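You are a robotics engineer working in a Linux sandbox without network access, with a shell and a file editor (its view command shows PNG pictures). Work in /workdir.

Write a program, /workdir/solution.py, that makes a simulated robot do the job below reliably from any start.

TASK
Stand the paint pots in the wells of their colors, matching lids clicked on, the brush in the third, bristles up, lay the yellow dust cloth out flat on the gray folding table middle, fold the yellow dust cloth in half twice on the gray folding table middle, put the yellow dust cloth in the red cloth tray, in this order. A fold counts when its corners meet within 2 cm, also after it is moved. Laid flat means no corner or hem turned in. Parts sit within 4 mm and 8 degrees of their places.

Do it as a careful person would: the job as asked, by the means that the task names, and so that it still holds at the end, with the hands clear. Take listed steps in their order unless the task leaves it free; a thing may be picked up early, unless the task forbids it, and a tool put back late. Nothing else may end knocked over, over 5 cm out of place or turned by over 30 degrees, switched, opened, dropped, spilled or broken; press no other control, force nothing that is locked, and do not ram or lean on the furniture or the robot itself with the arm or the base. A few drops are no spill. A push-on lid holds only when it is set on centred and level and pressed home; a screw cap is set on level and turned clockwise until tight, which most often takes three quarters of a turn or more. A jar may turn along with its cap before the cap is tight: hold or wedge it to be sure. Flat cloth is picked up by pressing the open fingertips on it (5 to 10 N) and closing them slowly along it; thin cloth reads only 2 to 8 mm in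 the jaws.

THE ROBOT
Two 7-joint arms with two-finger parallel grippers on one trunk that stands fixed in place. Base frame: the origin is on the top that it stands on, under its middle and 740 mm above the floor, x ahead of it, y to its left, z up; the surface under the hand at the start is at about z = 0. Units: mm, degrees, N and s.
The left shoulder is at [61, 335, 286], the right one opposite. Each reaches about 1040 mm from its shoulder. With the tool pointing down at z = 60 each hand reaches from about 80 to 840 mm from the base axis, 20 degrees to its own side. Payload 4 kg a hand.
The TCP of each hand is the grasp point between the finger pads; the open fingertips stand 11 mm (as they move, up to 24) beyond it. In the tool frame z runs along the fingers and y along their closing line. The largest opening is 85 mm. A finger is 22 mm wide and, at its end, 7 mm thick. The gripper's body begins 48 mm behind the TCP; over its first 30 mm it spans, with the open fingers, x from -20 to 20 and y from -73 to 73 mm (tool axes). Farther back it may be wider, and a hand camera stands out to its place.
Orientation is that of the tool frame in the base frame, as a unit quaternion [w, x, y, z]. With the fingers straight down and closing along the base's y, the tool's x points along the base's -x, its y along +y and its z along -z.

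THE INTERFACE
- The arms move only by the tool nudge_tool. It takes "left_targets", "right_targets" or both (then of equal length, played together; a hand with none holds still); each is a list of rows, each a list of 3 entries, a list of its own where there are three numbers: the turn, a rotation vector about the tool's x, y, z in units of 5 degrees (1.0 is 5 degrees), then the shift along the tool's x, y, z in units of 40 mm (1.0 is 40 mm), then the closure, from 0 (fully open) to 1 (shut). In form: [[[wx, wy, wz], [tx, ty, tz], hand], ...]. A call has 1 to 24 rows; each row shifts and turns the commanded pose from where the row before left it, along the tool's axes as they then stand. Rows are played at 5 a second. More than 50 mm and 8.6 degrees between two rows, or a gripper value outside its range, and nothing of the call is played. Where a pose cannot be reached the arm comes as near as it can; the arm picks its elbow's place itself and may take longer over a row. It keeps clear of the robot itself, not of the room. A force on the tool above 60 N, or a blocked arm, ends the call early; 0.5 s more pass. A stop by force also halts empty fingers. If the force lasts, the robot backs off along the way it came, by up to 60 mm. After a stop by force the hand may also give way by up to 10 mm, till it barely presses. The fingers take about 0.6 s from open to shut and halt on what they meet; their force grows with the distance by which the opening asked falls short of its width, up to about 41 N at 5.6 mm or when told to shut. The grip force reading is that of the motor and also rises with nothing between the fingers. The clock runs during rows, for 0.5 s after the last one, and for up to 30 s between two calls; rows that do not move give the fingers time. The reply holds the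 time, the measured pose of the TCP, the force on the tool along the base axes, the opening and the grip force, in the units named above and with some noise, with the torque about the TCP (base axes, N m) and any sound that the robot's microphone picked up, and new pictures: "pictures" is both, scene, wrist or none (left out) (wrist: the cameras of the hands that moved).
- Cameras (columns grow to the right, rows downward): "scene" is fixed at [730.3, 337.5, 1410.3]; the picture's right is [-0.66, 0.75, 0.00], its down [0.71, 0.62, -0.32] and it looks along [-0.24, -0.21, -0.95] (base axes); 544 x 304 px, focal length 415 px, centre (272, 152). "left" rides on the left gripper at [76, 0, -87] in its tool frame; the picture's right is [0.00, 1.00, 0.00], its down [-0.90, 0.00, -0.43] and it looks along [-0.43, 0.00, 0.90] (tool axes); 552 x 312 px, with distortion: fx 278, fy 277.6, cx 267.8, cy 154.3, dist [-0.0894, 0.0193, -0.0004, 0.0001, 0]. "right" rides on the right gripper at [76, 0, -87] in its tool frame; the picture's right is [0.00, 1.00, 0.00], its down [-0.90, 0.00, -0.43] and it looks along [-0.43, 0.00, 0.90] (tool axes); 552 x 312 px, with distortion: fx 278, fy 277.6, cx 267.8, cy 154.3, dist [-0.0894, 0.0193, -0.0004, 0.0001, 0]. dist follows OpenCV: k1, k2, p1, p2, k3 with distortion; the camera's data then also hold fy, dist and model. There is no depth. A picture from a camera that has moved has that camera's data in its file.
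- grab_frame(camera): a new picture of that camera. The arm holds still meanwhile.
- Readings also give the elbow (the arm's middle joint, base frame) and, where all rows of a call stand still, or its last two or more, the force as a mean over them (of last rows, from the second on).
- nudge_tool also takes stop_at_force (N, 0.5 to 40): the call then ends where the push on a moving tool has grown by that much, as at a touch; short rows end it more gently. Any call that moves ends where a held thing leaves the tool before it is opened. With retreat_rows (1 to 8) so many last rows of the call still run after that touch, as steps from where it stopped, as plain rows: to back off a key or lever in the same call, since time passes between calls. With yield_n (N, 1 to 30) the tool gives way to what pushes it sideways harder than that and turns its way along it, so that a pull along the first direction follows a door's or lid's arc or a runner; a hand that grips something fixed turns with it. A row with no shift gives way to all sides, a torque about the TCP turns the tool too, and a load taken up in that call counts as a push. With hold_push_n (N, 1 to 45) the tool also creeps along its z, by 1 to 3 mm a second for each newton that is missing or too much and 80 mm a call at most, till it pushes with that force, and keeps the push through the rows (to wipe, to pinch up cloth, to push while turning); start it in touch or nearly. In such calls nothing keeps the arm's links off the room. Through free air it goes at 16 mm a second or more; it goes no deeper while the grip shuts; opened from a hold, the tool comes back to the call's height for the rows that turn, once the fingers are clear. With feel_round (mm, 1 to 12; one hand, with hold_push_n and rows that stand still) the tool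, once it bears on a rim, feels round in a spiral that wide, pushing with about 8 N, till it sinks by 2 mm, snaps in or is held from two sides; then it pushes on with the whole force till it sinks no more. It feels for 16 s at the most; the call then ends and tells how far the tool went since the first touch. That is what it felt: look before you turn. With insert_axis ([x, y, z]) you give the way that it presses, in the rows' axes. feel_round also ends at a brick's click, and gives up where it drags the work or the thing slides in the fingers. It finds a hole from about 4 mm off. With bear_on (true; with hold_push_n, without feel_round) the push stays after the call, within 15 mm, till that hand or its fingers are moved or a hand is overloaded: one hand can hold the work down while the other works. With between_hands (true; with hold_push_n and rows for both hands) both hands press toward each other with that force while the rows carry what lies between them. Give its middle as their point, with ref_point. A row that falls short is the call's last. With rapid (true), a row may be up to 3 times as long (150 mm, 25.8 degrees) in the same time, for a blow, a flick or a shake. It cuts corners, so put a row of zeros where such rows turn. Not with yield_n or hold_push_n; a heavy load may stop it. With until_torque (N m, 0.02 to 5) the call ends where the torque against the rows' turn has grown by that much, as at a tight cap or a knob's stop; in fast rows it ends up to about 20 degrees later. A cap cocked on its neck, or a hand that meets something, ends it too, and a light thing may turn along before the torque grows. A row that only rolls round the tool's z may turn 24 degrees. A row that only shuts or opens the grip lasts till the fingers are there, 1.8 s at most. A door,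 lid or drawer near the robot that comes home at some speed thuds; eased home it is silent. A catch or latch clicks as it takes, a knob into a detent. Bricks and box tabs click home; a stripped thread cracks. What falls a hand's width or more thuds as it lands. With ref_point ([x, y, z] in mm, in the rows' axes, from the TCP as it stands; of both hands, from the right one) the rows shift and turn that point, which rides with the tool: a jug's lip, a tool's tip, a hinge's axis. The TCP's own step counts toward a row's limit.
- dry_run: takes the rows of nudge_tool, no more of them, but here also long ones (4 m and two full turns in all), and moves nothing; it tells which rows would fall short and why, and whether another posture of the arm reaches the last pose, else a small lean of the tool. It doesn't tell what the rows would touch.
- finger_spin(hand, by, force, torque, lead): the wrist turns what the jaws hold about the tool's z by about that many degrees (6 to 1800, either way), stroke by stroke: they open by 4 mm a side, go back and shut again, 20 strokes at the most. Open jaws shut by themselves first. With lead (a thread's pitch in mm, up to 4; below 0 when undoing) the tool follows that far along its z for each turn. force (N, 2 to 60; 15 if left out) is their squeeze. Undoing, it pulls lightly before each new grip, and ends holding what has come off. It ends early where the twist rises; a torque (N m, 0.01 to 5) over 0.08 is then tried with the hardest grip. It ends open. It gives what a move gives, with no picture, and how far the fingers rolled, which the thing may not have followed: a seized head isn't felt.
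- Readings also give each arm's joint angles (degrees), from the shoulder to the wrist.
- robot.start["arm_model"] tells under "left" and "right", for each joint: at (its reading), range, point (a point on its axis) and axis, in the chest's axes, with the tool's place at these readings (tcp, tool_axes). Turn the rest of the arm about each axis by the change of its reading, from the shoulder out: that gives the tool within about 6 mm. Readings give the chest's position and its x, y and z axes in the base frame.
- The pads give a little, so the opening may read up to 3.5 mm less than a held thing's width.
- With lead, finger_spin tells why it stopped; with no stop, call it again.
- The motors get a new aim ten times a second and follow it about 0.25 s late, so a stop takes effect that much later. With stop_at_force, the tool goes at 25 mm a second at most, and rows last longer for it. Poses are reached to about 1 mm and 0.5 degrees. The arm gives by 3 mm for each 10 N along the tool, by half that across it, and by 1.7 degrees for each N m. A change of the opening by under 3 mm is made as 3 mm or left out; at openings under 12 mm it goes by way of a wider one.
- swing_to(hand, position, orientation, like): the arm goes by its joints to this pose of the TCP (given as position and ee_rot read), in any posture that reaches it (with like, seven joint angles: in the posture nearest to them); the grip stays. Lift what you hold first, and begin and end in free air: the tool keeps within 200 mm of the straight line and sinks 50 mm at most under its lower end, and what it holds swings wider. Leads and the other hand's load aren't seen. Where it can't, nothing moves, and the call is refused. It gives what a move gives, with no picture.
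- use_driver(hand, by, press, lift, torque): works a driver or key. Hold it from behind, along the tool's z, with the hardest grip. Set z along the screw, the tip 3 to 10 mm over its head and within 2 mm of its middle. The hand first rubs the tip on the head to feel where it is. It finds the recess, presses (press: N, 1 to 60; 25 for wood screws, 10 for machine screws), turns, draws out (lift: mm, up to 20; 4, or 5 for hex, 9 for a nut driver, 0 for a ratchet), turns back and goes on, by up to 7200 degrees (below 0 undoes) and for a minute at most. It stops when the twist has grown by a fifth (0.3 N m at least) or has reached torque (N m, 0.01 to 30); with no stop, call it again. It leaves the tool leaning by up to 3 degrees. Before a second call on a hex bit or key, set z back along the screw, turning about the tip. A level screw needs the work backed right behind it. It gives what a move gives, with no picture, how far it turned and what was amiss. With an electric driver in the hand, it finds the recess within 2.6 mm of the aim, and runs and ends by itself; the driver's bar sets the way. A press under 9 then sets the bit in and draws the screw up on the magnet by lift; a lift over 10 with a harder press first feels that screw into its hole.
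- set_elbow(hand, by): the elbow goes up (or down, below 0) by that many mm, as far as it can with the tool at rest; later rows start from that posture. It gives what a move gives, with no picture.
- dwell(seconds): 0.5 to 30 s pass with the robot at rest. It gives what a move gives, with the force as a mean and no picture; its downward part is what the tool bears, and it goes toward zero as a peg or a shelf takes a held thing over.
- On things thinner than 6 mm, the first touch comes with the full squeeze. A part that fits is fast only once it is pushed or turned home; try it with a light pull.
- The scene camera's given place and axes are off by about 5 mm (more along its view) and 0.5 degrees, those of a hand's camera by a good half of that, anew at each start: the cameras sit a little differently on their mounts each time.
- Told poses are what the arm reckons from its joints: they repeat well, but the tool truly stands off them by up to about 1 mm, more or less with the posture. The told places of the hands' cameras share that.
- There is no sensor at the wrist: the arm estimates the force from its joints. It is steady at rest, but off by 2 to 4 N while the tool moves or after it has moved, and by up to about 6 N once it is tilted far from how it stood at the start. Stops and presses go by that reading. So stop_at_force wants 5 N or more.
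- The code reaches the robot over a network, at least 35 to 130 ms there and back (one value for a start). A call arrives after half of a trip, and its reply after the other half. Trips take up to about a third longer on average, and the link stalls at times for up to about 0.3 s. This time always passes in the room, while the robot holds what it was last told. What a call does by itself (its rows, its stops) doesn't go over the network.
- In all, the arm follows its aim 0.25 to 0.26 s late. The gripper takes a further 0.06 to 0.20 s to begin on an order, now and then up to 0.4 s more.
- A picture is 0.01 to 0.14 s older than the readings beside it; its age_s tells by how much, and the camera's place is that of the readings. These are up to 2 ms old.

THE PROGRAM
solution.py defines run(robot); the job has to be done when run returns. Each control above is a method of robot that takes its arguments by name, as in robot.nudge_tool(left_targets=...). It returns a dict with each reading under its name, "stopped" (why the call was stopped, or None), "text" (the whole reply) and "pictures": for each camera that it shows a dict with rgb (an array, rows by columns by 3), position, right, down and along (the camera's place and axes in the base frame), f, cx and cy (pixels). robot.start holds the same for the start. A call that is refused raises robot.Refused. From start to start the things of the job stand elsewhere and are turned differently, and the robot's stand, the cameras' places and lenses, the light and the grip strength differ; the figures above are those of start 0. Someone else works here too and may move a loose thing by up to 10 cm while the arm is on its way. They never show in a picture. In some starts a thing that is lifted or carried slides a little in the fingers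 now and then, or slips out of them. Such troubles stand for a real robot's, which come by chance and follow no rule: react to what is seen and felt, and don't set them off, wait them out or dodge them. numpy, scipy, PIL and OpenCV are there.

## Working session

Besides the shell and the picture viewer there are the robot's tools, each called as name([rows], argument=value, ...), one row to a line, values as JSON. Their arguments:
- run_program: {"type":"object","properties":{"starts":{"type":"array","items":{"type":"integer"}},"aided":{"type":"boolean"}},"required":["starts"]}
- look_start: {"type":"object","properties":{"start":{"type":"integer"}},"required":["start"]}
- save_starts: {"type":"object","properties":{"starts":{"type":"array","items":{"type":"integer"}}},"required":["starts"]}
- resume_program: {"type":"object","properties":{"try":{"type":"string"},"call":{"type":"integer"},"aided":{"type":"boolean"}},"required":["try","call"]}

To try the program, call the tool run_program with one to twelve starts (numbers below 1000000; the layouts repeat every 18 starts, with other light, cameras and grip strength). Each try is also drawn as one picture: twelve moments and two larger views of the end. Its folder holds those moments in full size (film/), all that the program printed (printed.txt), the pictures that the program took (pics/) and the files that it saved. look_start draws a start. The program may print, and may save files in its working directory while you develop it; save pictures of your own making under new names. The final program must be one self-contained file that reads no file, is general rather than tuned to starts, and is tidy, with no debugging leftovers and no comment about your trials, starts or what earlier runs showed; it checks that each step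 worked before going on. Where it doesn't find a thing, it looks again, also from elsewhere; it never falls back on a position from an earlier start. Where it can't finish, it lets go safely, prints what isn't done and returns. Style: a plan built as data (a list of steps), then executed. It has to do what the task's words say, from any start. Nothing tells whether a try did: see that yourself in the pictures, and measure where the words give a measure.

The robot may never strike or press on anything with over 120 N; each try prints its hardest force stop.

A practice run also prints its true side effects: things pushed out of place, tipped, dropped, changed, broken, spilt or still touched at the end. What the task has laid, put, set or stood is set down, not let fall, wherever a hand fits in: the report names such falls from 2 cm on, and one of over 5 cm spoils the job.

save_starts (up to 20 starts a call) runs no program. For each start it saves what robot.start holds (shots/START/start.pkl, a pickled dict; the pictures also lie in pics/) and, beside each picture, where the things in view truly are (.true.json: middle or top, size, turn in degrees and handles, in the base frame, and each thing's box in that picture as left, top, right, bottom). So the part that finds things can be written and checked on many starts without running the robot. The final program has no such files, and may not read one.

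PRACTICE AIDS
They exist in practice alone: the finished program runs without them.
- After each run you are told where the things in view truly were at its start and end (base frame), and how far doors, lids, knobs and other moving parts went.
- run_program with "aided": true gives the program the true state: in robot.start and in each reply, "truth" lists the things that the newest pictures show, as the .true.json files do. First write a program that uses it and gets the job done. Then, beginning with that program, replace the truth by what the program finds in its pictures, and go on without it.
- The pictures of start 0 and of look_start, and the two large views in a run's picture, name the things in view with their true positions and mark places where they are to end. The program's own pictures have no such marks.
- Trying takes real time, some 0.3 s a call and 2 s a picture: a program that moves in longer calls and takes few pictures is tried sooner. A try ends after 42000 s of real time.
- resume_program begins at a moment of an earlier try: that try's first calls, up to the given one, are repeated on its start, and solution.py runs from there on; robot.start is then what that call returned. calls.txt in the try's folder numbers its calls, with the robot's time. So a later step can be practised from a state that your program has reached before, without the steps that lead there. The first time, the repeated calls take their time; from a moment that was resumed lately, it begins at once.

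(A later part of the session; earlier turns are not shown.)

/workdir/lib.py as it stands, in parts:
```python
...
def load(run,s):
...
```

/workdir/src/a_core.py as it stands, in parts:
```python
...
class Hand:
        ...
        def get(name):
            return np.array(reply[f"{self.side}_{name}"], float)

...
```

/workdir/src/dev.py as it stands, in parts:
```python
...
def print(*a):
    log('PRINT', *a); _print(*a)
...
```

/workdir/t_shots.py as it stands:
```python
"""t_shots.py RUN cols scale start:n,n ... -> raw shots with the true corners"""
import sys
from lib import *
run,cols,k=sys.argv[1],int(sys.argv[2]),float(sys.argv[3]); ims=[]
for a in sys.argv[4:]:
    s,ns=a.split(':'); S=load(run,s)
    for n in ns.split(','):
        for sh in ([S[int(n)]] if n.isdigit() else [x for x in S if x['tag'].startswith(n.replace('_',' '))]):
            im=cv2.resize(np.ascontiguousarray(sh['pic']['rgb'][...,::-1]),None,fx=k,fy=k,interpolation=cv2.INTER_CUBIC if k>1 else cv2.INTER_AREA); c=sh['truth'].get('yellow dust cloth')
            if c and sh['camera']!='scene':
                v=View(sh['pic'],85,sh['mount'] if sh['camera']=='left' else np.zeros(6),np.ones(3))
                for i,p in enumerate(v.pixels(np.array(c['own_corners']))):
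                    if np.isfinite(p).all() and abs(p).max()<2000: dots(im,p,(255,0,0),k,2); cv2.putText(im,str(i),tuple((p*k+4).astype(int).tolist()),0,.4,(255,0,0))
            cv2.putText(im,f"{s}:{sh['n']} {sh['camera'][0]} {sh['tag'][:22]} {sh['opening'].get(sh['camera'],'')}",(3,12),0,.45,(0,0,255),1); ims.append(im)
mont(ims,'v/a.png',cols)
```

View /workdir/v/a.png

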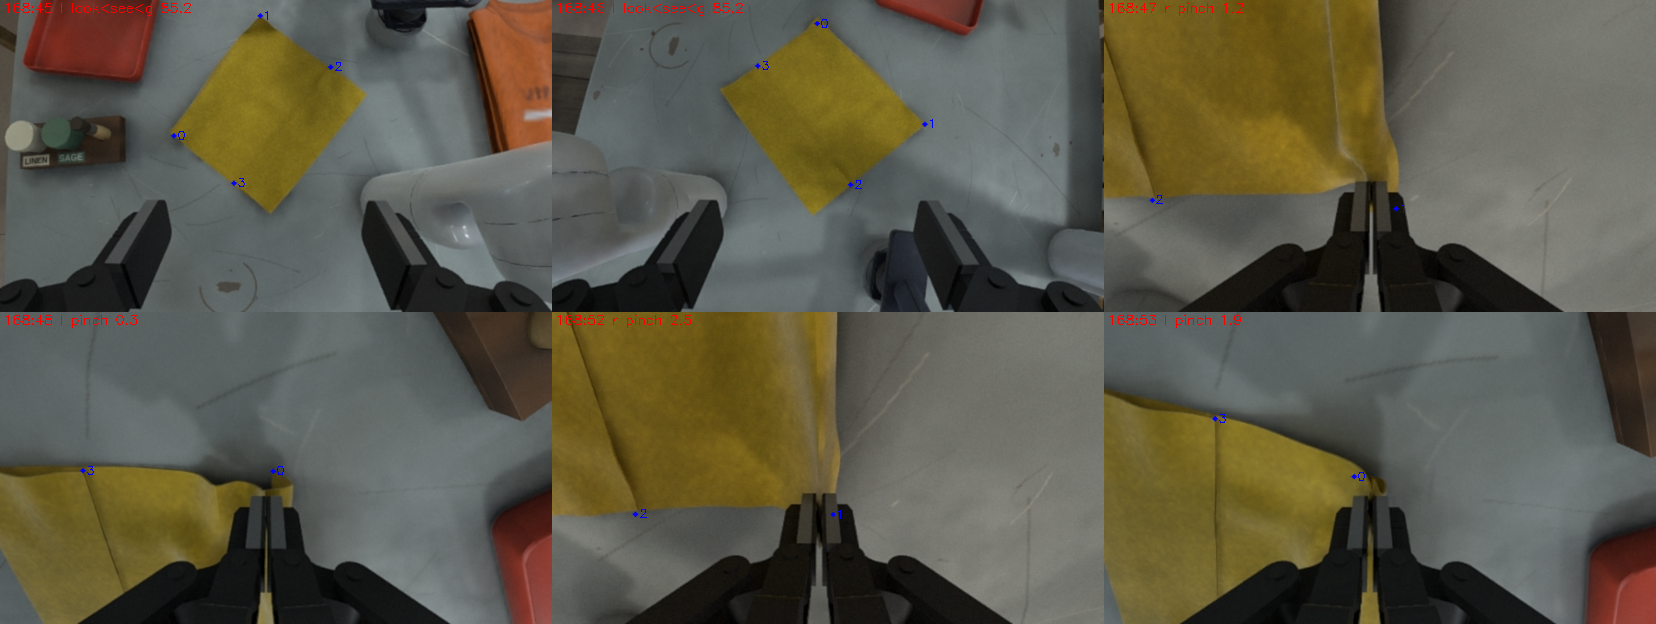

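```bash
cd /workdir && cat src/e_parts.py
```

```text
# ---------------------------------------------------------------- looking about

SURVEY = (((430, 330), 450, 0), ((640, 300), 450, 0), ((540, 20), 430, -20))
FURTHER = (((560, 440), 340, 30), ((700, 160), 340, -10), ((340, 400), 340, 20), ((400, 130), 340, -20),
           ((700, 420), 340, 10), ((480, -120), 380, -40), ((260, 60), 400, -20))
HALF_TABLE = np.array([540.0, 450.0])


class Scene:
    """What the left hand's camera has shown of the table and the things on it."""

    def __init__(self, body):
        self.body, self.hand = body, body.left
        self.mount, self.gray = np.zeros(6), None
        self.holder, self.tray = Holder(), Tray()
        self.parts = {part.name: part for part in (
            Pot("cream pot", "cream"), Pot("green pot", "green"), Lid("cream lid", "cream"), Lid("green lid", "green"),
            Brush("brush", "handle"))}
        self.seated, self.heap, self.middle = [], [], None
        body.things = self.blocks

    def blocks(self, without=()):
        things = [thing for thing in (self.holder, self.tray, *self.parts.values()) if thing not in without]
        return [piece for thing in things if thing.xy is not None for piece in thing.blocks] + self.heap

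    def shoot(self, hand=None):
        hand = hand or self.hand
        picture = self.body.robot.grab_frame(camera=hand.side)["pictures"][hand.side]
        view = View(picture, hand.opening, self.mount * (hand is self.hand), np.ones(3) if self.gray is None else self.gray)
        if self.gray is None:
            colours = view.plan(0, view.place, 150, 5)[1].reshape(-1, 3)
            shade, red, blue = np.median(colours, 0)
            self.gray = np.exp(shade + np.array([red, 0, blue]))
            view.balance(self.gray)
        return view

    def look(self, xy, height, yaw=None, tilt=CAMERA_TILT, ahead=0.0):
        """A picture from above with this place so far ahead of its middle, taken in an easy pose near the one asked for."""
        hand = self.hand
        yaw = hand.outward(xy) / 2 if yaw is None else yaw
        options = np.array(list(itertools.product((0, -25, 25, -50, 50, -80, 80), (0, -8, 8, -16, 16, -24), (0, -40))))
        poses = np.array([view_pose(xy[:2] - heading(yaw + turn) * ahead, height + lower, yaw + turn, tilt + more)
                          for turn, more, lower in options])
        costs = self.body.rate({hand: poses[:, None]}) + ((options / [50, 12, 40]) ** 2).sum(1)
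        self.body.travel({hand: poses[np.argmin(costs)]})
        self.body.play(Path(hand).wait(1))
        return self.shoot()

    def follow_holder(self, view):
        seen = self.holder.find(view)
        for part in self.seated if seen else ():
            part.xy = self.holder.well(part.colour)
        return seen

    def assign(self, parts, views, near, reach, foot=0.0):
        """Seeks these parts round a place, no two of them on one spot; gives those that were found."""
        grid = np.mgrid[-reach:reach:4.0, -reach:reach:4.0].reshape(2, -1).T + near[:2]
        taken = [piece for thing in (self.holder, *self.parts.values()) if thing not in parts and thing.xy is not None
                 and not (foot and thing is self.holder) for piece in thing.blocks]
        grid = grid[plan_gap(grid, np.array(taken)).min(1) > 6] if taken else grid
        options = [[(score, xy) for score, xy in sightings(part, views, grid, foot) if score > part.LEAST_MATCH]
                   + [(0.0, None)] for part in parts]

        def worth(choice):
            places = [xy for _, xy in choice if xy is not None]
            return sum(score for score, _ in choice) - any(apart(a, b) < 32 for a, b in itertools.combinations(places, 2))

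        found = []
        for part, (_, xy) in zip(parts, max(itertools.product(*options), key=worth)):
            if xy is not None:
                part.xy, part.foot = xy, foot
                found.append(part)
        return found

    def mark_heap(self, views):
        """Notes where the crumpled cloth lies, to keep clear of it."""
        cells = np.zeros((0, 2))
        for view in views:
            grid, colours, seen = view.plan(10, (320, 80), 360, 6)
            cells = np.vstack([cells, grid[opened((likeness(colours, "yellow") > 0.4) & seen, 1)]])
        spots, counts = np.unique(np.round(cells / 45) * 45, axis=0, return_counts=True)
        self.heap = [block(xy, xy, 20, 35) for xy in spots[counts > 30]]

    def survey(self):
        """Finds the table's edges and all that stands on it, and learns how the camera sits."""
        body, parts = self.body, list(self.parts.values())
        body.travel({self.hand: view_pose(*SURVEY[0]), body.right: body.rest_pose(body.right)})
        views, calibrated = [], False
        for count, spot in enumerate(SURVEY + FURTHER, 1):
            views.append(self.look(*spot))
            for box in (self.holder, self.tray):
                if box.xy is None or apart(box.xy, views[-1].place) < 200:
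                    box.find(views[-1], views[-1].place, 400)
            if count < len(SURVEY) or self.holder.xy is None:
                continue
            if not calibrated:
                calibrated = self.calibrate()
                for view in views:
                    view.mount(self.mount)
            edges = table_edge(views, 0, (100, 480)), table_edge(views, 1, (280, 680))
            if len(self.assign(parts, views, np.array([520, 200]), 420)) == len(parts) and None not in edges \
                    and self.tray.xy is not None:
                break
        if self.holder.xy is None or None in edges:
            raise Trouble("the pot holder or the table's edges were not found")
        self.middle = np.array(edges) - HALF_TABLE
        body.table = table_top(edges[1])
        self.mark_heap(views)

    def calibrate(self):
        """Learns how the camera sits from pictures of the holder from four sides."""
        views = []
        for yaw, height, tilt in ((-100, 250, 20), (-10, 240, 25), (80, 250, 20), (10, 250, 5)):
            views.append(self.look(self.holder.xy, height, yaw, tilt))
            self.holder.find(views[-1])
        mount, miss = self.holder.calibrate(views)
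        if miss < 1.5:
            self.mount = mount
            views[-1].mount(mount)
            self.holder.find(views[-1])
        return miss < 1.5

    def fallen(self, part, view):
        """How a part lies, if this picture and two closer ones show that it has fallen over; else None."""
        grid, colours, seen = view.plan(part.WIDTH, view.place, 400, 6)
        spots = grid[(likeness(colours, part.colour) > 0.4) & seen][:1500]
        for other in self.parts.values():
            if other is not part and other.xy is not None:
                spots = spots[np.linalg.norm(spots - other.xy, axis=1) > other.WIDTH / 2 + 8]
        if not part.STRIPES or not len(spots):
            return None
        heights = part.WIDTH / 2 + self.holder.TOP * 0.8 * (plan_gap(spots, np.array(self.holder.blocks)).min(1) < 0)
        lie, score = best_lie(part, [view], np.array([(*xy, z, course, 0) for xy, z in zip(spots, heights) for course in range(0, 360, 20)]))
        if score < 0.66:
            return None
        yaw = min(self.hand.yaws(lie, lie[3]), key=lambda yaw: abs(yaw - self.hand.outward(lie)))
        views = [self.look(lie, 230, yaw, tilt, ahead=20) for tilt in (CAMERA_TILT + 8, -4)]
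        lie, score = max((best_lie(part, views, np.array([lie + (0, 0, 0, turn, 0)])) for turn in (0, 180)), key=lambda found: found[1])
        return lie if score > 0.64 else None

    def seek(self, part):
        """Looks for a loose part where it was last known, and then all over the table. If it has fallen over, gives how it lies."""
        for spot in (((part.xy, 330),) if part.xy is not None else ()) + SURVEY + FURTHER:
            view = self.look(*spot)
            if apart(view.place, self.holder.xy) < 160:
                self.follow_holder(view)
            lie = self.fallen(part, view)
            if lie is not None:
                return lie
            loose = [other for other in self.parts.values() if other not in self.seated
                     and (other is part or other.xy is not None and apart(other.xy, view.place) < 200)]
            for foot in (0.0, self.holder.TOP):
                near, reach = (self.holder.xy, 100) if foot else (view.place, 400)
                if part in self.assign([part] if foot else loose, [view], near, reach, foot):
                    return None
        raise Trouble(f"the {part.name} was not found")


# ---------------------------------------------------------------- handling pots, lids and the brush

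class PartHandler:
    """The left hand's work with things that stand."""

    def __init__(self, scene):
        self.scene, self.body, self.hand = scene, scene.body, scene.hand
        self.grasp = None                                   # the held part's foot and axis, in the tool's axes

    @staticmethod
    def held_at(part, xy, foot, yaw, lean, room=0.0):
        """The hand's pose when the part stands so in its fingers, which are open by some room."""
        p = tip_pose(xy, foot + part.GRIP + 11 * math.sin(math.radians(abs(lean))), yaw, heading(yaw) * lean, part.WIDTH)
        return moved(p, heading(yaw) * math.tan(math.radians(lean)) * min(12.0, (part.HEIGHT - part.GRIP) / 2),
                     opening=min(FULL_OPEN, part.WIDTH + room))

    def seat(self, part):
        """Where a part belongs: the place, the height of the rim that it has to pass, and that of its underside."""
        holder = self.scene.holder
        if isinstance(part, Lid):
            return self.pot_of(part).xy, holder.FLOOR + Pot.HEIGHT, holder.FLOOR + Pot.HEIGHT - Lid.DEPTH
        return holder.well(part.colour), holder.TOP, holder.FLOOR

    def pot_of(self, lid):
        return self.scene.parts[f"{lid.colour} pot"]

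    def others(self, part):
        return self.scene.blocks([part, self.pot_of(part)] if isinstance(part, Lid) else [part])

    def holds(self, part):
        """The cheapest way to hold a part from where it stands to its seat: two headings and a lean."""
        hand, leans, row = self.hand, (0, -7, 7, -14, 14, -22, 22, -30, 30), self.scene.holder.yaw
        goal, _, floor = self.seat(part)
        picks = hand.outward(part.xy) + np.arange(-135, 136, 15)
        places = np.array([yaw + turn for yaw in hand.yaws(goal, row) for turn in (0, -20, 20)])
        costs = []
        for xy, foot, yaws, room, back in ((part.xy, part.foot, picks, 26, 0), (goal, floor, places, 14, 45)):
            lows = [self.held_at(part, xy, foot, yaw, lean, room) for lean in leans for yaw in yaws]
            ways = [[moved(low, -heading(low[3]) * back, 110 - back), moved(low, dz=25), low] for low in lows]
            costs.append(Rehearsal(hand, ways, [self.body.table] + self.others(part), steps=1).cost.reshape(len(leans), -1))
        total = costs[0][:, :, None] + costs[1][:, None] + (np.array(leans)[:, None, None] / 7) ** 2 \
            + ((picks[:, None] - places) / 120) ** 2 + ((picks[:, None] - hand.aim[3]) / 150) ** 2 \
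            + (wrap(places - row) / 25) ** 2
        lean, pick, place = np.unravel_index(np.argmin(total), total.shape)
        if total.min() >= FORBIDDEN:
            raise Trouble(f"no way to hold the {part.name}")
        return picks[pick], places[place], leans[lean]

    def still_there(self, part, within):
        """Measures a part that stands under the hand; tells whether it was near where it was thought to be."""
        view, was = self.scene.shoot(), part.xy
        place, share = part.fit(view, part.place)
        if share < 0.55 and self.scene.assign([part], [view], was, 140, part.foot):
            place, share = part.fit(view, part.place)
        if share < 0.45:
            raise Trouble(f"the {part.name} is not where it was")
        part.xy = place[:2]
        return apart(part.xy, was) < within

    def pick(self, part):
        """Closes the fingers on a part; gives the heading with which to set it down."""
        body, hand = self.body, self.hand
        for _ in range(4):
            yaw, end_yaw, lean = self.holds(part)

            def low(room=26):
                return self.held_at(part, part.xy, part.foot, yaw, lean, room)

            body.travel({hand: moved(low(FULL_OPEN), dz=max(105, part.HEIGHT + 35) - part.GRIP)})
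            if not self.still_there(part, 12):
                continue
            body.play(Path(hand).to(moved(low(), dz=part.HEIGHT - part.GRIP + 14)).wait(1))
            if not self.still_there(part, 8):
                continue
            body.play(Path(hand).to(moved(low(), dz=part.HEIGHT - part.GRIP + 6)))
            if body.play(Path(hand).to(low(), speed=25), stop_at_force=12) or not self.still_there(part, 3):
                body.play(Path(hand).up(part.HEIGHT + 20, speed=120))
                continue
            body.play(Path(hand).grip(part.WIDTH - part.SQUEEZE, 2).wait(2))
            if abs(hand.opening - part.WIDTH) > 3:
                raise Trouble(f"the fingers missed the {part.name}")
            self.note_grasp(part.place)
            return end_yaw
        raise Trouble(f"the {part.name} could not be reached")

    def note_grasp(self, place):
        upward = Rotation.from_rotvec(place[3:], degrees=True).apply((0, 0, 1))
        self.grasp = np.array([place[:3] - self.hand.pose[:3], upward]) @ axes_of(self.hand.pose)

    def held_place(self):
        foot, upward = self.grasp @ axes_of(self.hand.pose).T
        tilt = unit(np.cross((0, 0, 1), upward)) * math.degrees(math.acos(min(1.0, upward[2])))
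        return np.r_[self.hand.pose[:3] + foot, tilt]

    def upright_at(self, xy, foot, yaw):
        """The pose with this heading in which the held part stands upright at a place."""
        axes = Rotation.from_rotvec(-self.held_place()[3:], degrees=True).as_matrix() @ axes_of(self.hand.pose)
        turn = yaw - pose_of(np.zeros(3), axes, yaw, 0)[3]
        axes = Rotation.from_rotvec((0, 0, turn), degrees=True).as_matrix() @ axes
        return pose_of(np.r_[xy, foot] - axes @ self.grasp[0], axes, yaw, self.hand.aim[6])

    def carry(self, part, hover, foot):
        """Takes the held part, low and round the other things, to a pose in which its underside is this high."""
        start, ways, extra = self.hand.aim, [], []
        side, lifted = np.r_[unit(across(hover - start)), np.zeros(5)], self.held_place()[2] + 20
        for low, bow in itertools.product((24, 52, 88, 124), (0, -50, 50, -100, 100, -160, 160)):
            keys = start + np.outer([0, 0, 0.35, 0.7, 1, 1], hover - start) + np.outer([0, 0, bow, bow, 0, 0], side)
            keys[1:5, 2] = hover[2] - foot + np.maximum(low, [lifted, lifted, foot, foot])
            ways.append(keys), extra.append(low / 30 + abs(bow) / 80)
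        ways, others = np.array(ways), np.array(self.scene.blocks([part]))
        steps = ways[:, 1:-1, None] + np.diff(ways[:, 1:], axis=1)[:, :, None] * np.linspace(0, 1, 9)[:, None]
        steps = steps.reshape(len(ways), -1, 7)
        above = steps[..., 2:3] - hover[2] + foot - others[:, 5]
        room = np.maximum(plan_gap(steps, others) - part.WIDTH / 2, above * 0.7)
        cost = Rehearsal(self.hand, ways, [self.body.table, *others], from_here=True).cost + extra \
            + 3 * squeeze(room.min((1, 2)), 6, 20)
        way = ways[np.argmin(cost) if cost.min() < FORBIDDEN else -7]
        self.move(part, Path(self.hand).to(way[1], speed=90).through([way[2:]], 130).wait(1))

    def move(self, part, path):
        if self.body.play(path) or self.hand.opening < part.WIDTH - 3:
            part.xy, part.foot = self.hand.pose[:2], 0.0
            raise Trouble(f"the {part.name} slipped from the fingers")

    def sight(self, part):
        """Measures, in one picture, how the part lies in the fingers and where its seat is; tells whether the seat showed."""
        scene, axes = self.scene, axes_of(self.hand.pose)
        view, was = scene.shoot(), self.held_place()
        slides = [np.r_[axes[:, i] * size, 0, 0, 0] for i, size in enumerate((4, 0.3, 4))]
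        place, share = part.fit(view, was, np.array(slides[::2] + [slides[1], np.r_[0, 0, 0, axes[:, 1] * 2]]), search=(3, 5.4))
        if share > 0.45:
            change = place - was
            change[3:] *= np.linalg.norm(change[3:]) > 2.5
            self.note_grasp(was + change * (0.5 if np.linalg.norm(change) < 2 else 1))
        seen = scene.follow_holder(view)
        if isinstance(part, Lid):
            pot = self.pot_of(part)
            place, share = pot.fit(view, pot.place, hidden=scene.holder.TOP - scene.holder.FLOOR)
            seen = share > 0.5
            pot.xy = place[:2] if seen else pot.xy
        return seen

    def insert(self, part, yaw):
        """Lowers the held part onto its seat, looking anew each time that it stops on the rim."""
        body, hand = self.body, self.hand
        for offset in ((0, 0), (0, 0), (0, 0), (1.2, 0), (-1.2, 0), (0, 1.2), (0, -1.2)):
            goal, rim, floor = self.seat(part)
            self.carry(part, self.upright_at(goal - heading(yaw) * (part.WIDTH / 2 + 20), rim + 30, yaw), rim + 30)
            if not self.sight(part):
                self.move(part, Path(hand).up(130).wait(1))
                self.sight(part)
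                continue
            if apart(goal, self.seat(part)[0]) > 10:
                continue
            goal = self.seat(part)[0] + offset
            self.move(part, Path(hand).to(self.upright_at(goal, rim + 22, yaw), speed=110)
                      .to(self.upright_at(goal, rim + 5, yaw), speed=70).wait(1))
            body.heard = ""
            for _ in range(2):
                body.play(Path(hand).to(self.upright_at(goal, floor - 4, yaw), speed=20), stop_at_force=6)
                body.play(Path(hand).wait(1))
                if self.held_place()[2] < floor + (rim - floor) * 0.55 or "snap" in body.heard:
                    return
                if self.held_place()[2] < rim + 1.5:
                    break
            self.move(part, Path(hand).up(14, speed=70))
        raise Trouble(f"the {part.name} does not go into its place")

    def release(self, part):
        self.body.play(Path(self.hand).grip(part.WIDTH + 14, 2).wait(1))
        self.body.play(Path(self.hand).up(max(60, part.HEIGHT - part.GRIP + 20), speed=120).wait(1))
        self.grasp = None

    def click_home(self, lid):
        """Presses on the middle of a lid, harder and harder, till it snaps."""
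        body, hand = self.body, self.hand
        top = tip_pose(lid.xy, lid.foot + lid.HEIGHT + 7, hand.aim[3], hand.aim[4:6])
        body.play(Path(hand).grip(0, 2).to(top, speed=120))
        body.play(Path(hand).up(-14, speed=20), stop_at_force=8)
        for force in (20, 33, 45):
            if "snap" not in body.heard:
                body.play(Path(hand).wait(8), hold_push_n=force)
        if "snap" not in body.heard:
            body.play(Path(hand).up(-2.5, rows=4).wait(2))
        body.play(Path(hand).up(20, speed=50).up(45).grip(lid.WIDTH + 14, 2))
        return "snap" in body.heard

    def sits(self, part):
        """Whether a picture shows the part on its seat."""
        view = self.scene.shoot()
        place, share = part.fit(view, part.place, hidden=self.scene.holder.TOP - part.foot)
        self.scene.follow_holder(view)
        return share > 0.4 and apart(place, self.scene.holder.well(part.colour)) < 3.5

    def free_spot(self, part):
        spots = self.scene.holder.xy + np.mgrid[-200:61:20, 100:301:20].reshape(2, -1).T
        return spots[np.argmax(np.minimum(plan_gap(spots, np.array(self.scene.blocks([part]))).min(1), 110))]

    def put_down(self, part):
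        """Stands a part that is still held on a free spot of the table."""
        spot = self.free_spot(part)
        self.carry(part, self.upright_at(spot, 30, self.hand.aim[3]), 30)
        self.body.play(Path(self.hand).up(-45, speed=25), stop_at_force=6)
        part.xy, part.foot = spot, 0.0

    def stand_up(self, part, lie):
        """Takes a fallen part by its sides, slanting from its top end, and swings it upright onto a free spot."""
        body, hand, spot, ways, costs = self.body, self.hand, self.free_spot(part), [], []

        def round_middle(middle, yaw, lean, depth):
            p = tip_pose(middle, middle[2], yaw, lean, part.WIDTH)
            return moved(p + np.r_[axes_of(p)[:, 2] * depth, np.zeros(4)], opening=part.WIDTH + 22)

        for yaw, share, depth, turn in itertools.product(hand.yaws(lie, lie[3]), (0.22, 0.35, 0.5, 0.62), (1, 0.4),
                                                         range(-180, 181, 45)):
            swing, past = 90 - lie[4], depth * (part.WIDTH / 2 - 10)
            low = round_middle(lie, yaw, -heading(lie[3]) * swing * share, past)
            end = round_middle((*spot, part.HEIGHT / 2 + 10), yaw + turn, heading(lie[3] + turn) * swing * (1 - share), past)
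            ways.append([moved(low, dz=SAFE_HEIGHT), moved(low, dz=part.WIDTH), low, moved(low, dz=100), moved(end, dz=70), end])
            costs.append(abs(turn) / 90 + 4 * abs(share - 0.5) - 2 * depth)
        costs = Rehearsal(hand, ways, [body.table] + self.others(part)).cost + costs
        if costs.min() >= FORBIDDEN / 2:
            raise Trouble(f"the {part.name} lies where the fingers do not fit")
        way = np.array(ways[np.argmin(costs)])
        body.travel({hand: way[0]})
        body.play(Path(hand).to(way[1], speed=120))
        if body.play(Path(hand).to(way[2], speed=25), stop_at_force=10):
            body.play(Path(hand).up(4))
        body.play(Path(hand).grip(part.WIDTH - part.SQUEEZE, 3).wait(2))
        way[:, 6] = hand.aim[6]
        self.move(part, Path(hand).to(way[3], speed=90).through([way[4:]], 130).wait(1))
        body.play(Path(hand).up(-25, speed=20), stop_at_force=6)
        part.xy, part.foot = spot, 0.0
        self.release(part)

    def fit_in(self, name):
        """Takes a part to its seat; raises Trouble where several tries have failed."""
        scene, hand, part = self.scene, self.hand, self.scene.parts[name]
        for attempt in range(7):
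            try:
                if attempt or part.xy is None:
                    self.recover(part)
                self.insert(part, self.pick(part))
                part.xy, _, part.foot = self.seat(part)
                self.release(part)
                if isinstance(part, Lid) and "snap" not in self.body.heard and not self.click_home(part):
                    raise Trouble("the lid did not click")
                if not self.sits(part):
                    raise Trouble(f"the {name} does not sit in its place")
                scene.seated.append(part)
                return
            except Trouble as trouble:
                print(f"{name}: {trouble}")
                if self.grasp is not None and hand.opening > part.WIDTH - 2.5:
                    with contextlib.suppress(Trouble):
                        self.put_down(part)
                self.release(part)
        raise Trouble("all tries failed")

    def recover(self, part):
        """Finds a part again, on its seat or elsewhere, and stands it up if it has fallen over."""
        if part.xy is not None and part.foot > 1:
            view = self.scene.look(part.xy, 240)
            self.scene.follow_holder(view)
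            if part.fit(view, part.place, hidden=self.scene.holder.TOP - part.foot)[1] > 0.55:
                return
        lie = self.scene.seek(part)
        if lie is not None:
            self.stand_up(part, lie)
```

```bash
cd /workdir && cat src/d_things.py | sed -n 1,235p; grep -vE "^     " runs/032_start182/log.txt | sed -n '40,140p' | cut -c1-140 | grep -nE "PRINT|SHOT" | head -50
```

```text
# ---------------------------------------------------------------- finding the things that keep their shape

SLIDES = np.array([[3.0, 0, 0, 0, 0, 0], [0, 3.0, 0, 0, 0, 0]])
SLIDES_AND_TURN = np.vstack([SLIDES, [0, 0, 0, 0, 0, 3.0]])


def level(xy, z=0.0, yaw=0.0):
    return np.array([xy[0], xy[1], z, 0, 0, yaw], float)


def rectangle(centre, course, length, width):
    return np.asarray(centre) + spun(np.array([[1, 1], [1, -1], [-1, -1], [-1, 1]]) * [length / 2, width / 2], course)


def blobs(mask, least):
    """The connected parts of a mask that have at least so many cells, the largest first."""
    count, labels, stats, _ = cv2.connectedComponentsWithStats(mask.astype(np.uint8))
    return [labels == i for i in sorted(range(1, count), key=lambda i: -stats[i, 4]) if stats[i, 4] >= least]


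def disc(radius):
    return cv2.getStructuringElement(cv2.MORPH_ELLIPSE, (2 * radius + 1,) * 2)


def opened(mask, radius):
    return cv2.morphologyEx(mask.astype(np.uint8), cv2.MORPH_OPEN, disc(radius)) > 0


def closed(mask, radius):
    return cv2.morphologyEx(mask.astype(np.uint8), cv2.MORPH_CLOSE, disc(radius)) > 0


def box_round(points):
    """The least rectangle round these points: its centre, the heading of its long side, its length and width."""
    centre, (a, b), angle = cv2.minAreaRect(np.float32(points))
    return np.array(centre), angle + 90 * (a < b), max(a, b), min(a, b)


class Box:
    """A thing with a rectangular outline that lies on the table; its yaw is the heading of its long side."""
    COLOUR, LENGTH, WIDTH, TOP = None, 0.0, 0.0, 0.0

    def __init__(self):
        self.xy, self.yaw = None, 0.0

    @property
    def place(self):
        return level(self.xy, 0, self.yaw)

    def outline(self, view, place):
        outline, corners = Outline(), rectangle((0, 0), 0, self.LENGTH, self.WIDTH)
        camera = spun(view.place[:2] - place[:2], -place[5])
        for a, b in zip(corners, np.roll(corners, -1, 0)):
            out = unit(across(b - a))
            z = 0.0 if (camera - a) @ out > 0 else self.TOP
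            outline.line(np.r_[a, z], np.r_[b, z], np.r_[-out, 0], self.COLOUR, int(apart(a, b) / 7))
        return outline

    def guesses(self, view, near, reach):
        """Places at which something of its colour and size lies."""
        grid, colours, seen = view.plan(self.TOP, near, reach, 3.0)
        coloured = opened((likeness(colours, self.COLOUR) > 0.4) & seen, 1)
        for blob in blobs(closed(coloured, 3), self.LENGTH * self.WIDTH / 60)[:3]:
            centre, course, length, width = box_round(grid[blob])
            for turn, (long, wide) in itertools.product((0, 180), ((length, width), (width, length))):
                if 0.55 < long / self.LENGTH < 1.3 and 0.65 < wide / self.WIDTH < 1 + 45 / self.WIDTH:
                    yaw = course + turn + 90 * (long < wide)
                    for u, v in itertools.product((0, -0.5, 0.5), repeat=2):
                        yield level(centre + spun((u * (long - self.LENGTH), v * (wide - self.WIDTH)), yaw), 0, yaw)

    def find(self, view, near=None, reach=260):
        """Follows it from where it was, else seeks it by its colour; tells whether it was seen."""
        def fit(place):
            return fit_outline(view, self.outline(view, place), place, SLIDES_AND_TURN, (8, 4, 2))

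        place, share = fit(self.place) if self.xy is not None else (None, 0.0)
        if share < 0.55:
            guesses = list(self.guesses(view, self.xy if near is None else near, reach))
            if self.xy is not None:
                guesses += [level(self.xy + shift, 0, self.yaw) for shift in np.mgrid[-32:33:8, -32:33:8].reshape(2, -1).T]
            if guesses:
                guesses = search_outline(view, self.outline(view, guesses[0]), guesses, 4)
                place, share = max((place, share), *map(fit, guesses[:3]), key=lambda found: found[1])
        if share > 0.35:
            self.xy, self.yaw = place[:2], wrap(place[5])
        return share > 0.35


class Tray(Box):
    name = "tray"
    COLOUR, LENGTH, WIDTH, TOP = "red", 225.0, 195.0, 30.0
    INSIDE, FLOOR = np.array([214.0, 184.0]), 4.0

    @property
    def blocks(self):
        corners = rectangle(self.xy, self.yaw, self.LENGTH - 5, self.WIDTH - 5)
        return [block(a, b, 3, self.TOP) for a, b in zip(corners, np.roll(corners, 1, 0))]


class Holder(Box):
    """The block with the three wells; its yaw is the heading from the brush's well to the others."""
    name = "pot holder"
    COLOUR, LENGTH, WIDTH, TOP = "wood", 186.0, 80.0, 22.0
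    FLOOR = 5.0
    WELLS = {"handle": ((-65.0, -8.0), 12.0), "green": ((-5.0, -8.0), 23.0), "cream": ((61.0, -8.0), 23.0)}

    def well(self, colour):
        return self.xy + spun(self.WELLS[colour][0], self.yaw)

    @property
    def blocks(self):
        return [block(self.xy + spun((-73, v), self.yaw), self.xy + spun((73, v), self.yaw), 24, self.TOP)
                for v in (-20, 20)]

    def outline(self, view, place):
        outline = super().outline(view, place)
        for colour, (middle, radius) in self.WELLS.items():
            outline.arc(np.r_[middle, self.TOP], radius, "wood", 1, count=30)
            label = rectangle((middle[0], 28), 0, 50, 18)
            for a, b in zip(label, np.roll(label, -1, 0)) if colour != "handle" else ():
                outline.line(np.r_[a, self.TOP], np.r_[b, self.TOP], np.r_[unit(across(b - a)), 0], "wood",
                             int(apart(a, b) / 6))
        return outline

    def calibrate(self, views):
        """How the camera truly sits on the hand, from pictures of the holder from several sides; and the miss in mm."""
        records = []
        for view in views:
            if self.find(view):
                outline = self.outline(view, self.place)
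                place, _ = fit_outline(view, outline, self.place, np.diag([3.0, 3, 4, 1, 1, 1]), (4, 2))
                records.append((view, outline, *find_edges(view, outline, place, 2)))
        spreads = np.r_[[0.3] * 3, [2.5] * 3, [50.0] * 3, 0.5, [0.4, 0.4, 0.4, 0.05, 0.05, 0.05] * len(records)]

        def misses(trial):
            values, parts = trial * spreads, []
            for i, (view, outline, found, normals, weight) in enumerate(records):
                view.mount(values[:6])
                place = self.place + level(values[6:8], values[9], values[8]) + values[10 + 6 * i:16 + 6 * i]
                miss = ((view.pixels(outline.placed(place)[0]) - found) * normals).sum(1)
                parts.append(np.arcsinh(miss / 0.3) * weight * 0.4)
            return np.concatenate([trial, *parts])

        best = optimize.least_squares(misses, np.zeros(len(spreads)), max_nfev=12).x * spreads
        return best[:6], float(abs(best[10:]).max()) if len(records) > 2 else math.inf


class Part:
    """A round thing that stands on its end. Its place is that of the middle of its underside.

    Rings and walls are its edges, patches the colours that it shows standing, stripes those that it shows lying."""
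    WIDTH, HEIGHT, GRIP, SQUEEZE = 0.0, 0.0, 0.0, 4.5       # the fingertips take it GRIP above its underside
    RINGS, WALLS, PATCHES, STRIPES, LEAST_MATCH = (), (), (), (), 0.6

    def __init__(self, name, colour):
        self.name, self.colour = name, colour
        self.xy, self.foot = None, 0.0

    @property
    def place(self):
        return level(self.xy, self.foot)

    @property
    def blocks(self):
        return [block(self.xy, self.xy, self.WIDTH / 2, self.foot + self.HEIGHT)]

    def outline(self, view, place, hidden=0.0):
        """Its edges above some height. A ring shows on its near side, on its far side, or all round."""
        camera = Rotation.from_rotvec(place[3:], degrees=True).inv().apply(view.place - place[:3])
        facing, outline = bearing(camera), Outline()
        half = math.degrees(math.acos(min(1.0, self.WIDTH / 2 / np.linalg.norm(camera[:2]))))
        spans = {"near": (-0.8 * half, 0.8 * half), "far": (half, 360 - half), "all": (0, 360)}
        for z, radius, shows, name, side in self.RINGS:
            count = int(np.ptp(spans[shows]) * math.sqrt(radius) / 34)
            if z >= hidden and count:
                outline.arc((0, 0, z), radius, name or self.colour, side, np.add(spans[shows], facing), count)
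        for (low, high, name), side in itertools.product(self.WALLS, (-half, half)):
            out = np.r_[heading(facing + side), 0]
            if half > 40 and low[0] >= hidden:
                outline.line(out * low[1] + (0, 0, low[0]), out * high[1] + (0, 0, high[0]), -out, name or self.colour,
                             int((high[0] - low[0]) / 5))
        return outline

    def fit(self, view, place, moves=SLIDES, hidden=0.0, search=(3, 3)):
        """Its place near this one and the share of its edges that show; sought up to so many likely changes away."""
        def refine(start):
            start, _ = fit_outline(view, self.outline(view, start, hidden), start, moves, (5,))
            return fit_outline(view, self.outline(view, start, hidden), start, moves, (3, 2))

        found = refine(place)
        if found[1] < 0.8:
            steps = itertools.product(*[np.arange(-reach, reach + 0.1, 0.6) for reach in search])
            starts = [place + np.array(step) @ moves[:2] for step in steps]
            starts = search_outline(view, self.outline(view, place, hidden), starts, 2)
            found = max(found, *map(refine, starts[:3]), key=lambda result: result[1])
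        return found

    def match(self, view, places, foot=0.0):
        """How well its colours show, were it to stand at each of these places; and the share of it that is in sight."""
        toward = view.place[:2] - places
        distance = np.linalg.norm(toward, axis=1, keepdims=True) + 1e-6
        toward, slant = (toward / distance)[:, None], distance[:, 0] / (view.place[2] - foot)
        score, weights, sight = 0.0, 1e-6, []
        for z, radius, degrees, name, weight, upright in self.PATCHES:
            angles = np.radians(np.linspace(*degrees, 7))[:, None]
            xy = places[:, None] + radius * (toward * np.cos(angles) + toward[..., ::-1] * [-1, 1] * np.sin(angles))
            colours, seen = view.at(np.dstack([xy, np.full(xy.shape[:2], foot + z)]))
            share = weight * (np.clip(slant * 3, 0, 1) if upright else 1)
            score = score + share * (likeness(colours, name or self.colour) * seen).sum(1) / np.maximum(seen.sum(1), 1)
            weights = weights + np.maximum(share, 0)
            sight.append(seen.mean(1))
        return score / weights, np.mean(sight, 0)

    def match_fallen(self, view, lies):
        """How well its colours show, were it to lie in each of these ways: its middle, and its axis's heading and rise."""
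        axes, toward = axis_of(lies), view.place - lies[:, :3]
        slant = (toward * axes).sum(1) / np.linalg.norm(toward, axis=1)
        side = np.cross(axes, toward)
        side /= np.linalg.norm(side, axis=1, keepdims=True)
        score, weights = 0.0, 0.0
        for z, asides, name, weight, end in self.STRIPES:
            local = np.array([(z - self.HEIGHT / 2, y, 0 if end else math.sqrt(max(0, self.WIDTH ** 2 / 4 - y * y))) for y in asides])
            colours, seen = view.at(lies[:, None, :3] + local @ np.stack([axes, side, np.cross(side, axes)], 1))
            share = weight * (np.clip(slant * end * 5 - 1.2, 0, 1) if end else 1)
            score = score + share * (likeness(colours, name or self.colour) * seen).mean(1)
            weights = weights + np.maximum(share, 0)
        return score / weights


class Pot(Part):
    WIDTH, HEIGHT, GRIP = 44.0, 50.0, 24.0
    RINGS = ((50, 21.7, "far", "white", -1), (50, 19.8, "all", "white", 1), (38, 22.2, "near", None, -2),
             (12.3, 22.2, "near", None, 2), (1, 22.0, "near", "white", 2))
2:SHOT 11 still_there<pick<fit_in CLOTH [[250, 155, 1], [116, 188, 1], [115, 32, 1], [340, 14, 15]] open 0.36 top 57.0
4:SHOT 12 still_there<pick<fit_in CLOTH [[250, 155, 1], [116, 188, 1], [115, 32, 1], [340, 14, 15]] open 0.36 top 57.0
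7:SHOT 13 still_there<pick<fit_in CLOTH [[250, 155, 1], [116, 188, 1], [115, 32, 1], [340, 14, 15]] open 0.36 top 57.0
10:SHOT 14 sight<insert<fit_in CLOTH [[250, 155, 1], [116, 188, 1], [115, 32, 1], [340, 14, 15]] open 0.36 top 57.0
16:SHOT 15 sits<fit_in<execute CLOTH [[250, 155, 1], [116, 188, 1], [115, 32, 1], [340, 14, 15]] open 0.36 top 57.0
19:SHOT 16 still_there<pick<fit_in CLOTH [[250, 155, 1], [116, 188, 1], [115, 32, 1], [340, 14, 15]] open 0.36 top 57.0
21:SHOT 17 still_there<pick<fit_in CLOTH [[250, 155, 1], [116, 188, 1], [115, 32, 1], [340, 14, 15]] open 0.36 top 57.0
24:SHOT 18 still_there<pick<fit_in CLOTH [[250, 155, 1], [116, 188, 1], [115, 32, 1], [340, 14, 15]] open 0.36 top 57.0
27:SHOT 19 sight<insert<fit_in CLOTH [[250, 155, 1], [116, 188, 1], [115, 32, 1], [340, 14, 15]] open 0.36 top 57.0
33:SHOT 20 sits<fit_in<execute CLOTH [[250, 155, 1], [116, 188, 1], [115, 32, 1], [340, 14, 15]] open 0.36 top 57.0
36:SHOT 21 still_there<pick<fit_in CLOTH [[250, 155, 1], [116, 188, 1], [115, 32, 1], [340, 14, 15]] open 0.36 top 57.0
38:SHOT 22 still_there<pick<fit_in CLOTH [[250, 155, 1], [116, 188, 1], [115, 32, 1], [340, 14, 15]] open 0.36 top 57.0
41:SHOT 23 still_there<pick<fit_in CLOTH [[250, 155, 1], [116, 188, 1], [115, 32, 1], [340, 14, 15]] open 0.36 top 57.0
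44:SHOT 24 sight<insert<fit_in CLOTH [[250, 155, 1], [116, 188, 1], [115, 32, 1], [340, 14, 15]] open 0.36 top 57.0
55:SHOT 25 sits<fit_in<execute CLOTH [[250, 155, 1], [116, 188, 1], [115, 32, 1], [340, 14, 15]] open 0.36 top 57.0
57:SHOT 26 still_there<pick<fit_in CLOTH [[250, 155, 1], [116, 188, 1], [115, 32, 1], [340, 14, 15]] open 0.36 top 57.0
59:SHOT 27 still_there<pick<fit_in CLOTH [[250, 155, 1], [116, 188, 1], [115, 32, 1], [340, 14, 15]] open 0.36 top 57.0
62:SHOT 28 still_there<pick<fit_in CLOTH [[250, 155, 1], [116, 188, 1], [115, 32, 1], [340, 14, 15]] open 0.36 top 57.0
65:PRINT green lid: the green lid slipped from the fingers
70:SHOT 29 look<seek<recover CLOTH [[250, 155, 1], [116, 188, 1], [115, 32, 1], [340, 14, 15]] open 0.36 top 57.0
72:SHOT 30 still_there<pick<fit_in CLOTH [[250, 155, 1], [116, 188, 1], [115, 32, 1], [340, 14, 15]] open 0.36 top 57.0
73:PRINT green lid: the green lid is not where it was
78:SHOT 31 look<seek<recover CLOTH [[250, 155, 1], [116, 188, 1], [115, 32, 1], [340, 14, 15]] open 0.36 top 57.0
80:SHOT 32 still_there<pick<fit_in CLOTH [[250, 155, 1], [116, 188, 1], [115, 32, 1], [340, 14, 15]] open 0.36 top 57.0
81:PRINT green lid: the green lid is not where it was
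86:SHOT 33 look<seek<recover CLOTH [[250, 155, 1], [116, 188, 1], [115, 32, 1], [340, 14, 15]] open 0.36 top 57.0
88:SHOT 34 still_there<pick<fit_in CLOTH [[250, 155, 1], [116, 188, 1], [115, 32, 1], [340, 14, 15]] open 0.36 top 57.0
89:PRINT green lid: the green lid is not where it was
94:SHOT 35 look<seek<recover CLOTH [[250, 155, 1], [116, 188, 1], [115, 32, 1], [340, 14, 15]] open 0.36 top 57.0
96:SHOT 36 still_there<pick<fit_in CLOTH [[250, 155, 1], [116, 188, 1], [115, 32, 1], [340, 14, 15]] open 0.36 top 57.0
97:PRINT green lid: the green lid is not where it was
```

```bash
cd /workdir && sed -n 235,320p src/d_things.py; python3 t_shots.py 032 3 1.0 182:28,29,30,31,32,34; python3 - <<'E'
from lib import *
S=load('032',182)
for n in (28,29,30,40):
    if n<len(S): print(n,{k:v for k,v in S[n]['truth'].get('green pot lid',{}).items() if k!='box'})
E
```

```text
             (12.3, 22.2, "near", None, 2), (1, 22.0, "near", "white", 2))
    WALLS = (((13, 22.2), (37, 22.2), None),)
    PATCHES = ((50, 5, (-150, 150), None, 0.5, False), (50, 14, (-80, 80), None, 1, False),
               (25, 22, (-50, 50), None, 1.5, True), (46, 21.5, (-60, 60), "white", 1, False),
               (46, 21.5, (-60, 60), None, -1, False), (50, 21, (80, 280), "white", 0.5, False),
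               (50, 27, (95, 265), None, -1, False), (0, 28, (-85, 85), None, -1, False))
    STRIPES = (*[(z, (-16, -6, 6, 16), None, 1, 0) for z in (16, 25, 34)], (25, (-28, 28), None, -2, 0),
               *[(z, (-16, 0, 16), name, weight, 0) for z in (3, 8, 42, 47) for name, weight in (("white", 0.3), (None, -1))],
               (50, (-10, 0, 10), "shadow", 1, 1), (0, (-10, 0, 10), "white", 1, -1), (0, (-10, 0, 10), "shadow", -1, -1))


class Lid(Part):
    WIDTH, HEIGHT, GRIP, SQUEEZE = 51.0, 13.0, 2.5, 7.0
    DEPTH, LEAST_MATCH = 8.0, 0.72
    RINGS = ((13, 25.3, "far", None, -1), (0, 25.3, "near", None, 2))
    PATCHES = ((13, 8, (-150, 150), None, 1, False), (13, 16, (-154, 154), None, 1, False),
               (13, 22, (-77, 77), None, 1, False), (13, 22, (103, 257), None, 1, False),
               (13, 30, (95, 265), None, -1, False), (0, 31, (-85, 85), None, -1, False))


class Brush(Part):
    WIDTH, HEIGHT, GRIP, SQUEEZE = 20.0, 92.0, 40.0, 5.0
    RINGS = ((0, 10.4, "near", "handle", 2), (53, 9.7, "near", "handle", -2), (70.5, 9.0, "near", "bristles", 2),
             (92, 10.3, "far", "bristles", -1))
    WALLS = (((4, 10.8), (30, 10.8), "handle"), ((30, 10.8), (52, 9.7), "handle"), ((71, 8.8), (91, 10.3), "bristles"))
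    PATCHES = ((92, 3, (-150, 150), "bristles", 1, False), (92, 7, (-150, 150), "bristles", 1, False),
               (14, 10, (-40, 40), "handle", 1, True), (38, 10, (-40, 40), "handle", 1, True),
               (92, 16, (80, 280), "bristles", -1, False), (0, 17, (-100, 100), "bristles", -0.5, False),
               (0, 17, (-100, 100), "handle", -0.5, False))
    STRIPES = (*[(z, (-6, 0, 6), None, 1, 0) for z in (5, 20, 35, 48)], *[(z, (-5, 5), "bristles", 1, 0) for z in (76, 87)],
               *[(z, (-15, 15), None, -1.5, 0) for z in (12, 40)], *[(z, (-4, 4), None, -1, 0) for z in (-9, 59)],
               (82, (-16, 16), "bristles", -1.5, 0))


def sightings(part, views, grid, foot):
    """The places on a grid at which a part shows best in these pictures, each with its score."""
    total, count = np.zeros(len(grid)), np.zeros(len(grid))
    z, _, _, name, *_ = part.PATCHES[0]
    likely = np.zeros(len(grid), bool)
    for view, offset in itertools.product(views, ((0, 0), (12, 0), (-12, 0))):
        colours, seen = view.at(np.c_[grid + offset, np.full(len(grid), foot + z)])
        likely |= (likeness(colours, name or part.colour) > 0.3) & seen
    for view in views if likely.any() else ():
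        score, sight = part.match(view, grid[likely], foot)
        total[likely] += score * (sight > 0.75)
        count[likely] += sight > 0.75
    scores, found = total / np.maximum(count, 1), []
    while scores.max() > 0.15 and len(found) < 3:
        best = np.argmax(scores)
        found.append((float(scores[best]), grid[best]))
        scores[np.linalg.norm(grid - grid[best], axis=1) < 45] = 0
    return found


def axis_of(lies):
    course, rise = np.radians(lies[..., 3]), np.radians(lies[..., 4])
    return np.stack([np.cos(course) * np.cos(rise), np.sin(course) * np.cos(rise), np.sin(rise)], -1)


def best_lie(part, views, lies):
    """How a fallen part most likely lies, sought from these guesses on; and its score, or 0 if it looks more like standing."""
    random = np.random.default_rng(0)
    for spread in (1.0, 0.7, 0.5, 0.3, 0.0):
        scores = np.mean([part.match_fallen(view, lies) for view in views], 0)
        lies = np.repeat(lies[np.argsort(-scores)[:16]], 50, 0)
        lies += random.normal(size=lies.shape) * spread * np.where(lies[:, 2:3] > part.WIDTH / 2, (4, 4, 4, 8, 10), (4, 4, 0, 8, 0))
    near = lies[0, :2] + np.mgrid[-32:33:4, -32:33:4].reshape(2, -1).T
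    standing = max(np.mean([part.match(view, near, foot)[0] for view in views], 0).max() for foot in (0, Holder.TOP))
    return lies[0], float(scores.max() * (scores.max() > standing))


def table_edge(views, axis, stretch):
    """Where the table ends toward the base's x (axis 0) or y (1), seen along this stretch of the other axis."""
    depth, side = np.arange(380.0, 900, 2), np.linspace(*stretch, 60)
    points = np.zeros((len(side), len(depth), 3))
    points[..., axis], points[..., 1 - axis] = depth, side[:, None]
    steps, counts = 0.0, 0.0
    for view in views:
        colours, seen = view.at(points)
        gray = likeness(ndimage.uniform_filter1d(colours, 5, axis=0), "table")
        inner, outer = (ndimage.uniform_filter1d(gray, 9, axis=1, origin=origin) for origin in (4, -4))
        sharp = np.minimum(np.linalg.norm(np.roll(colours, 1, 1) - np.roll(colours, -1, 1), axis=2), 0.4)
        seen = ndimage.minimum_filter1d(seen, 19, axis=1)
        steps, counts = steps + ((inner - outer + 2 * sharp) * seen).sum(0), counts + seen.sum(0)
    scores = steps / (counts + 8)
    return depth[np.argmax(scores)] if scores.max() > 0.6 else None
28 {'name': 'green pot lid', 'centre': [337.0, 314.0, 7.0], 'size': [51.0, 51.0, 13.0], 'yaw': 76.0, 'tilt': 0, 'foot_top_z': [0.0, 13.0]}
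29 {'name': 'green pot lid', 'centre': [452.0, 171.0, 18.0], 'size': [51.0, 51.0, 13.0], 'yaw': 87.0, 'tilt': 32, 'foot_top_z': [-6.0, 43.0]}
30 {'name': 'green pot lid', 'centre': [452.0, 171.0, 18.0], 'size': [51.0, 51.0, 13.0], 'yaw': 87.0, 'tilt': 32, 'foot_top_z': [-6.0, 43.0]}
40 {'name': 'green pot lid', 'centre': [452.0, 171.0, 18.0], 'size': [51.0, 51.0, 13.0], 'yaw': 87.0, 'tilt': 32, 'foot_top_z': [-6.0, 43.0]}
```

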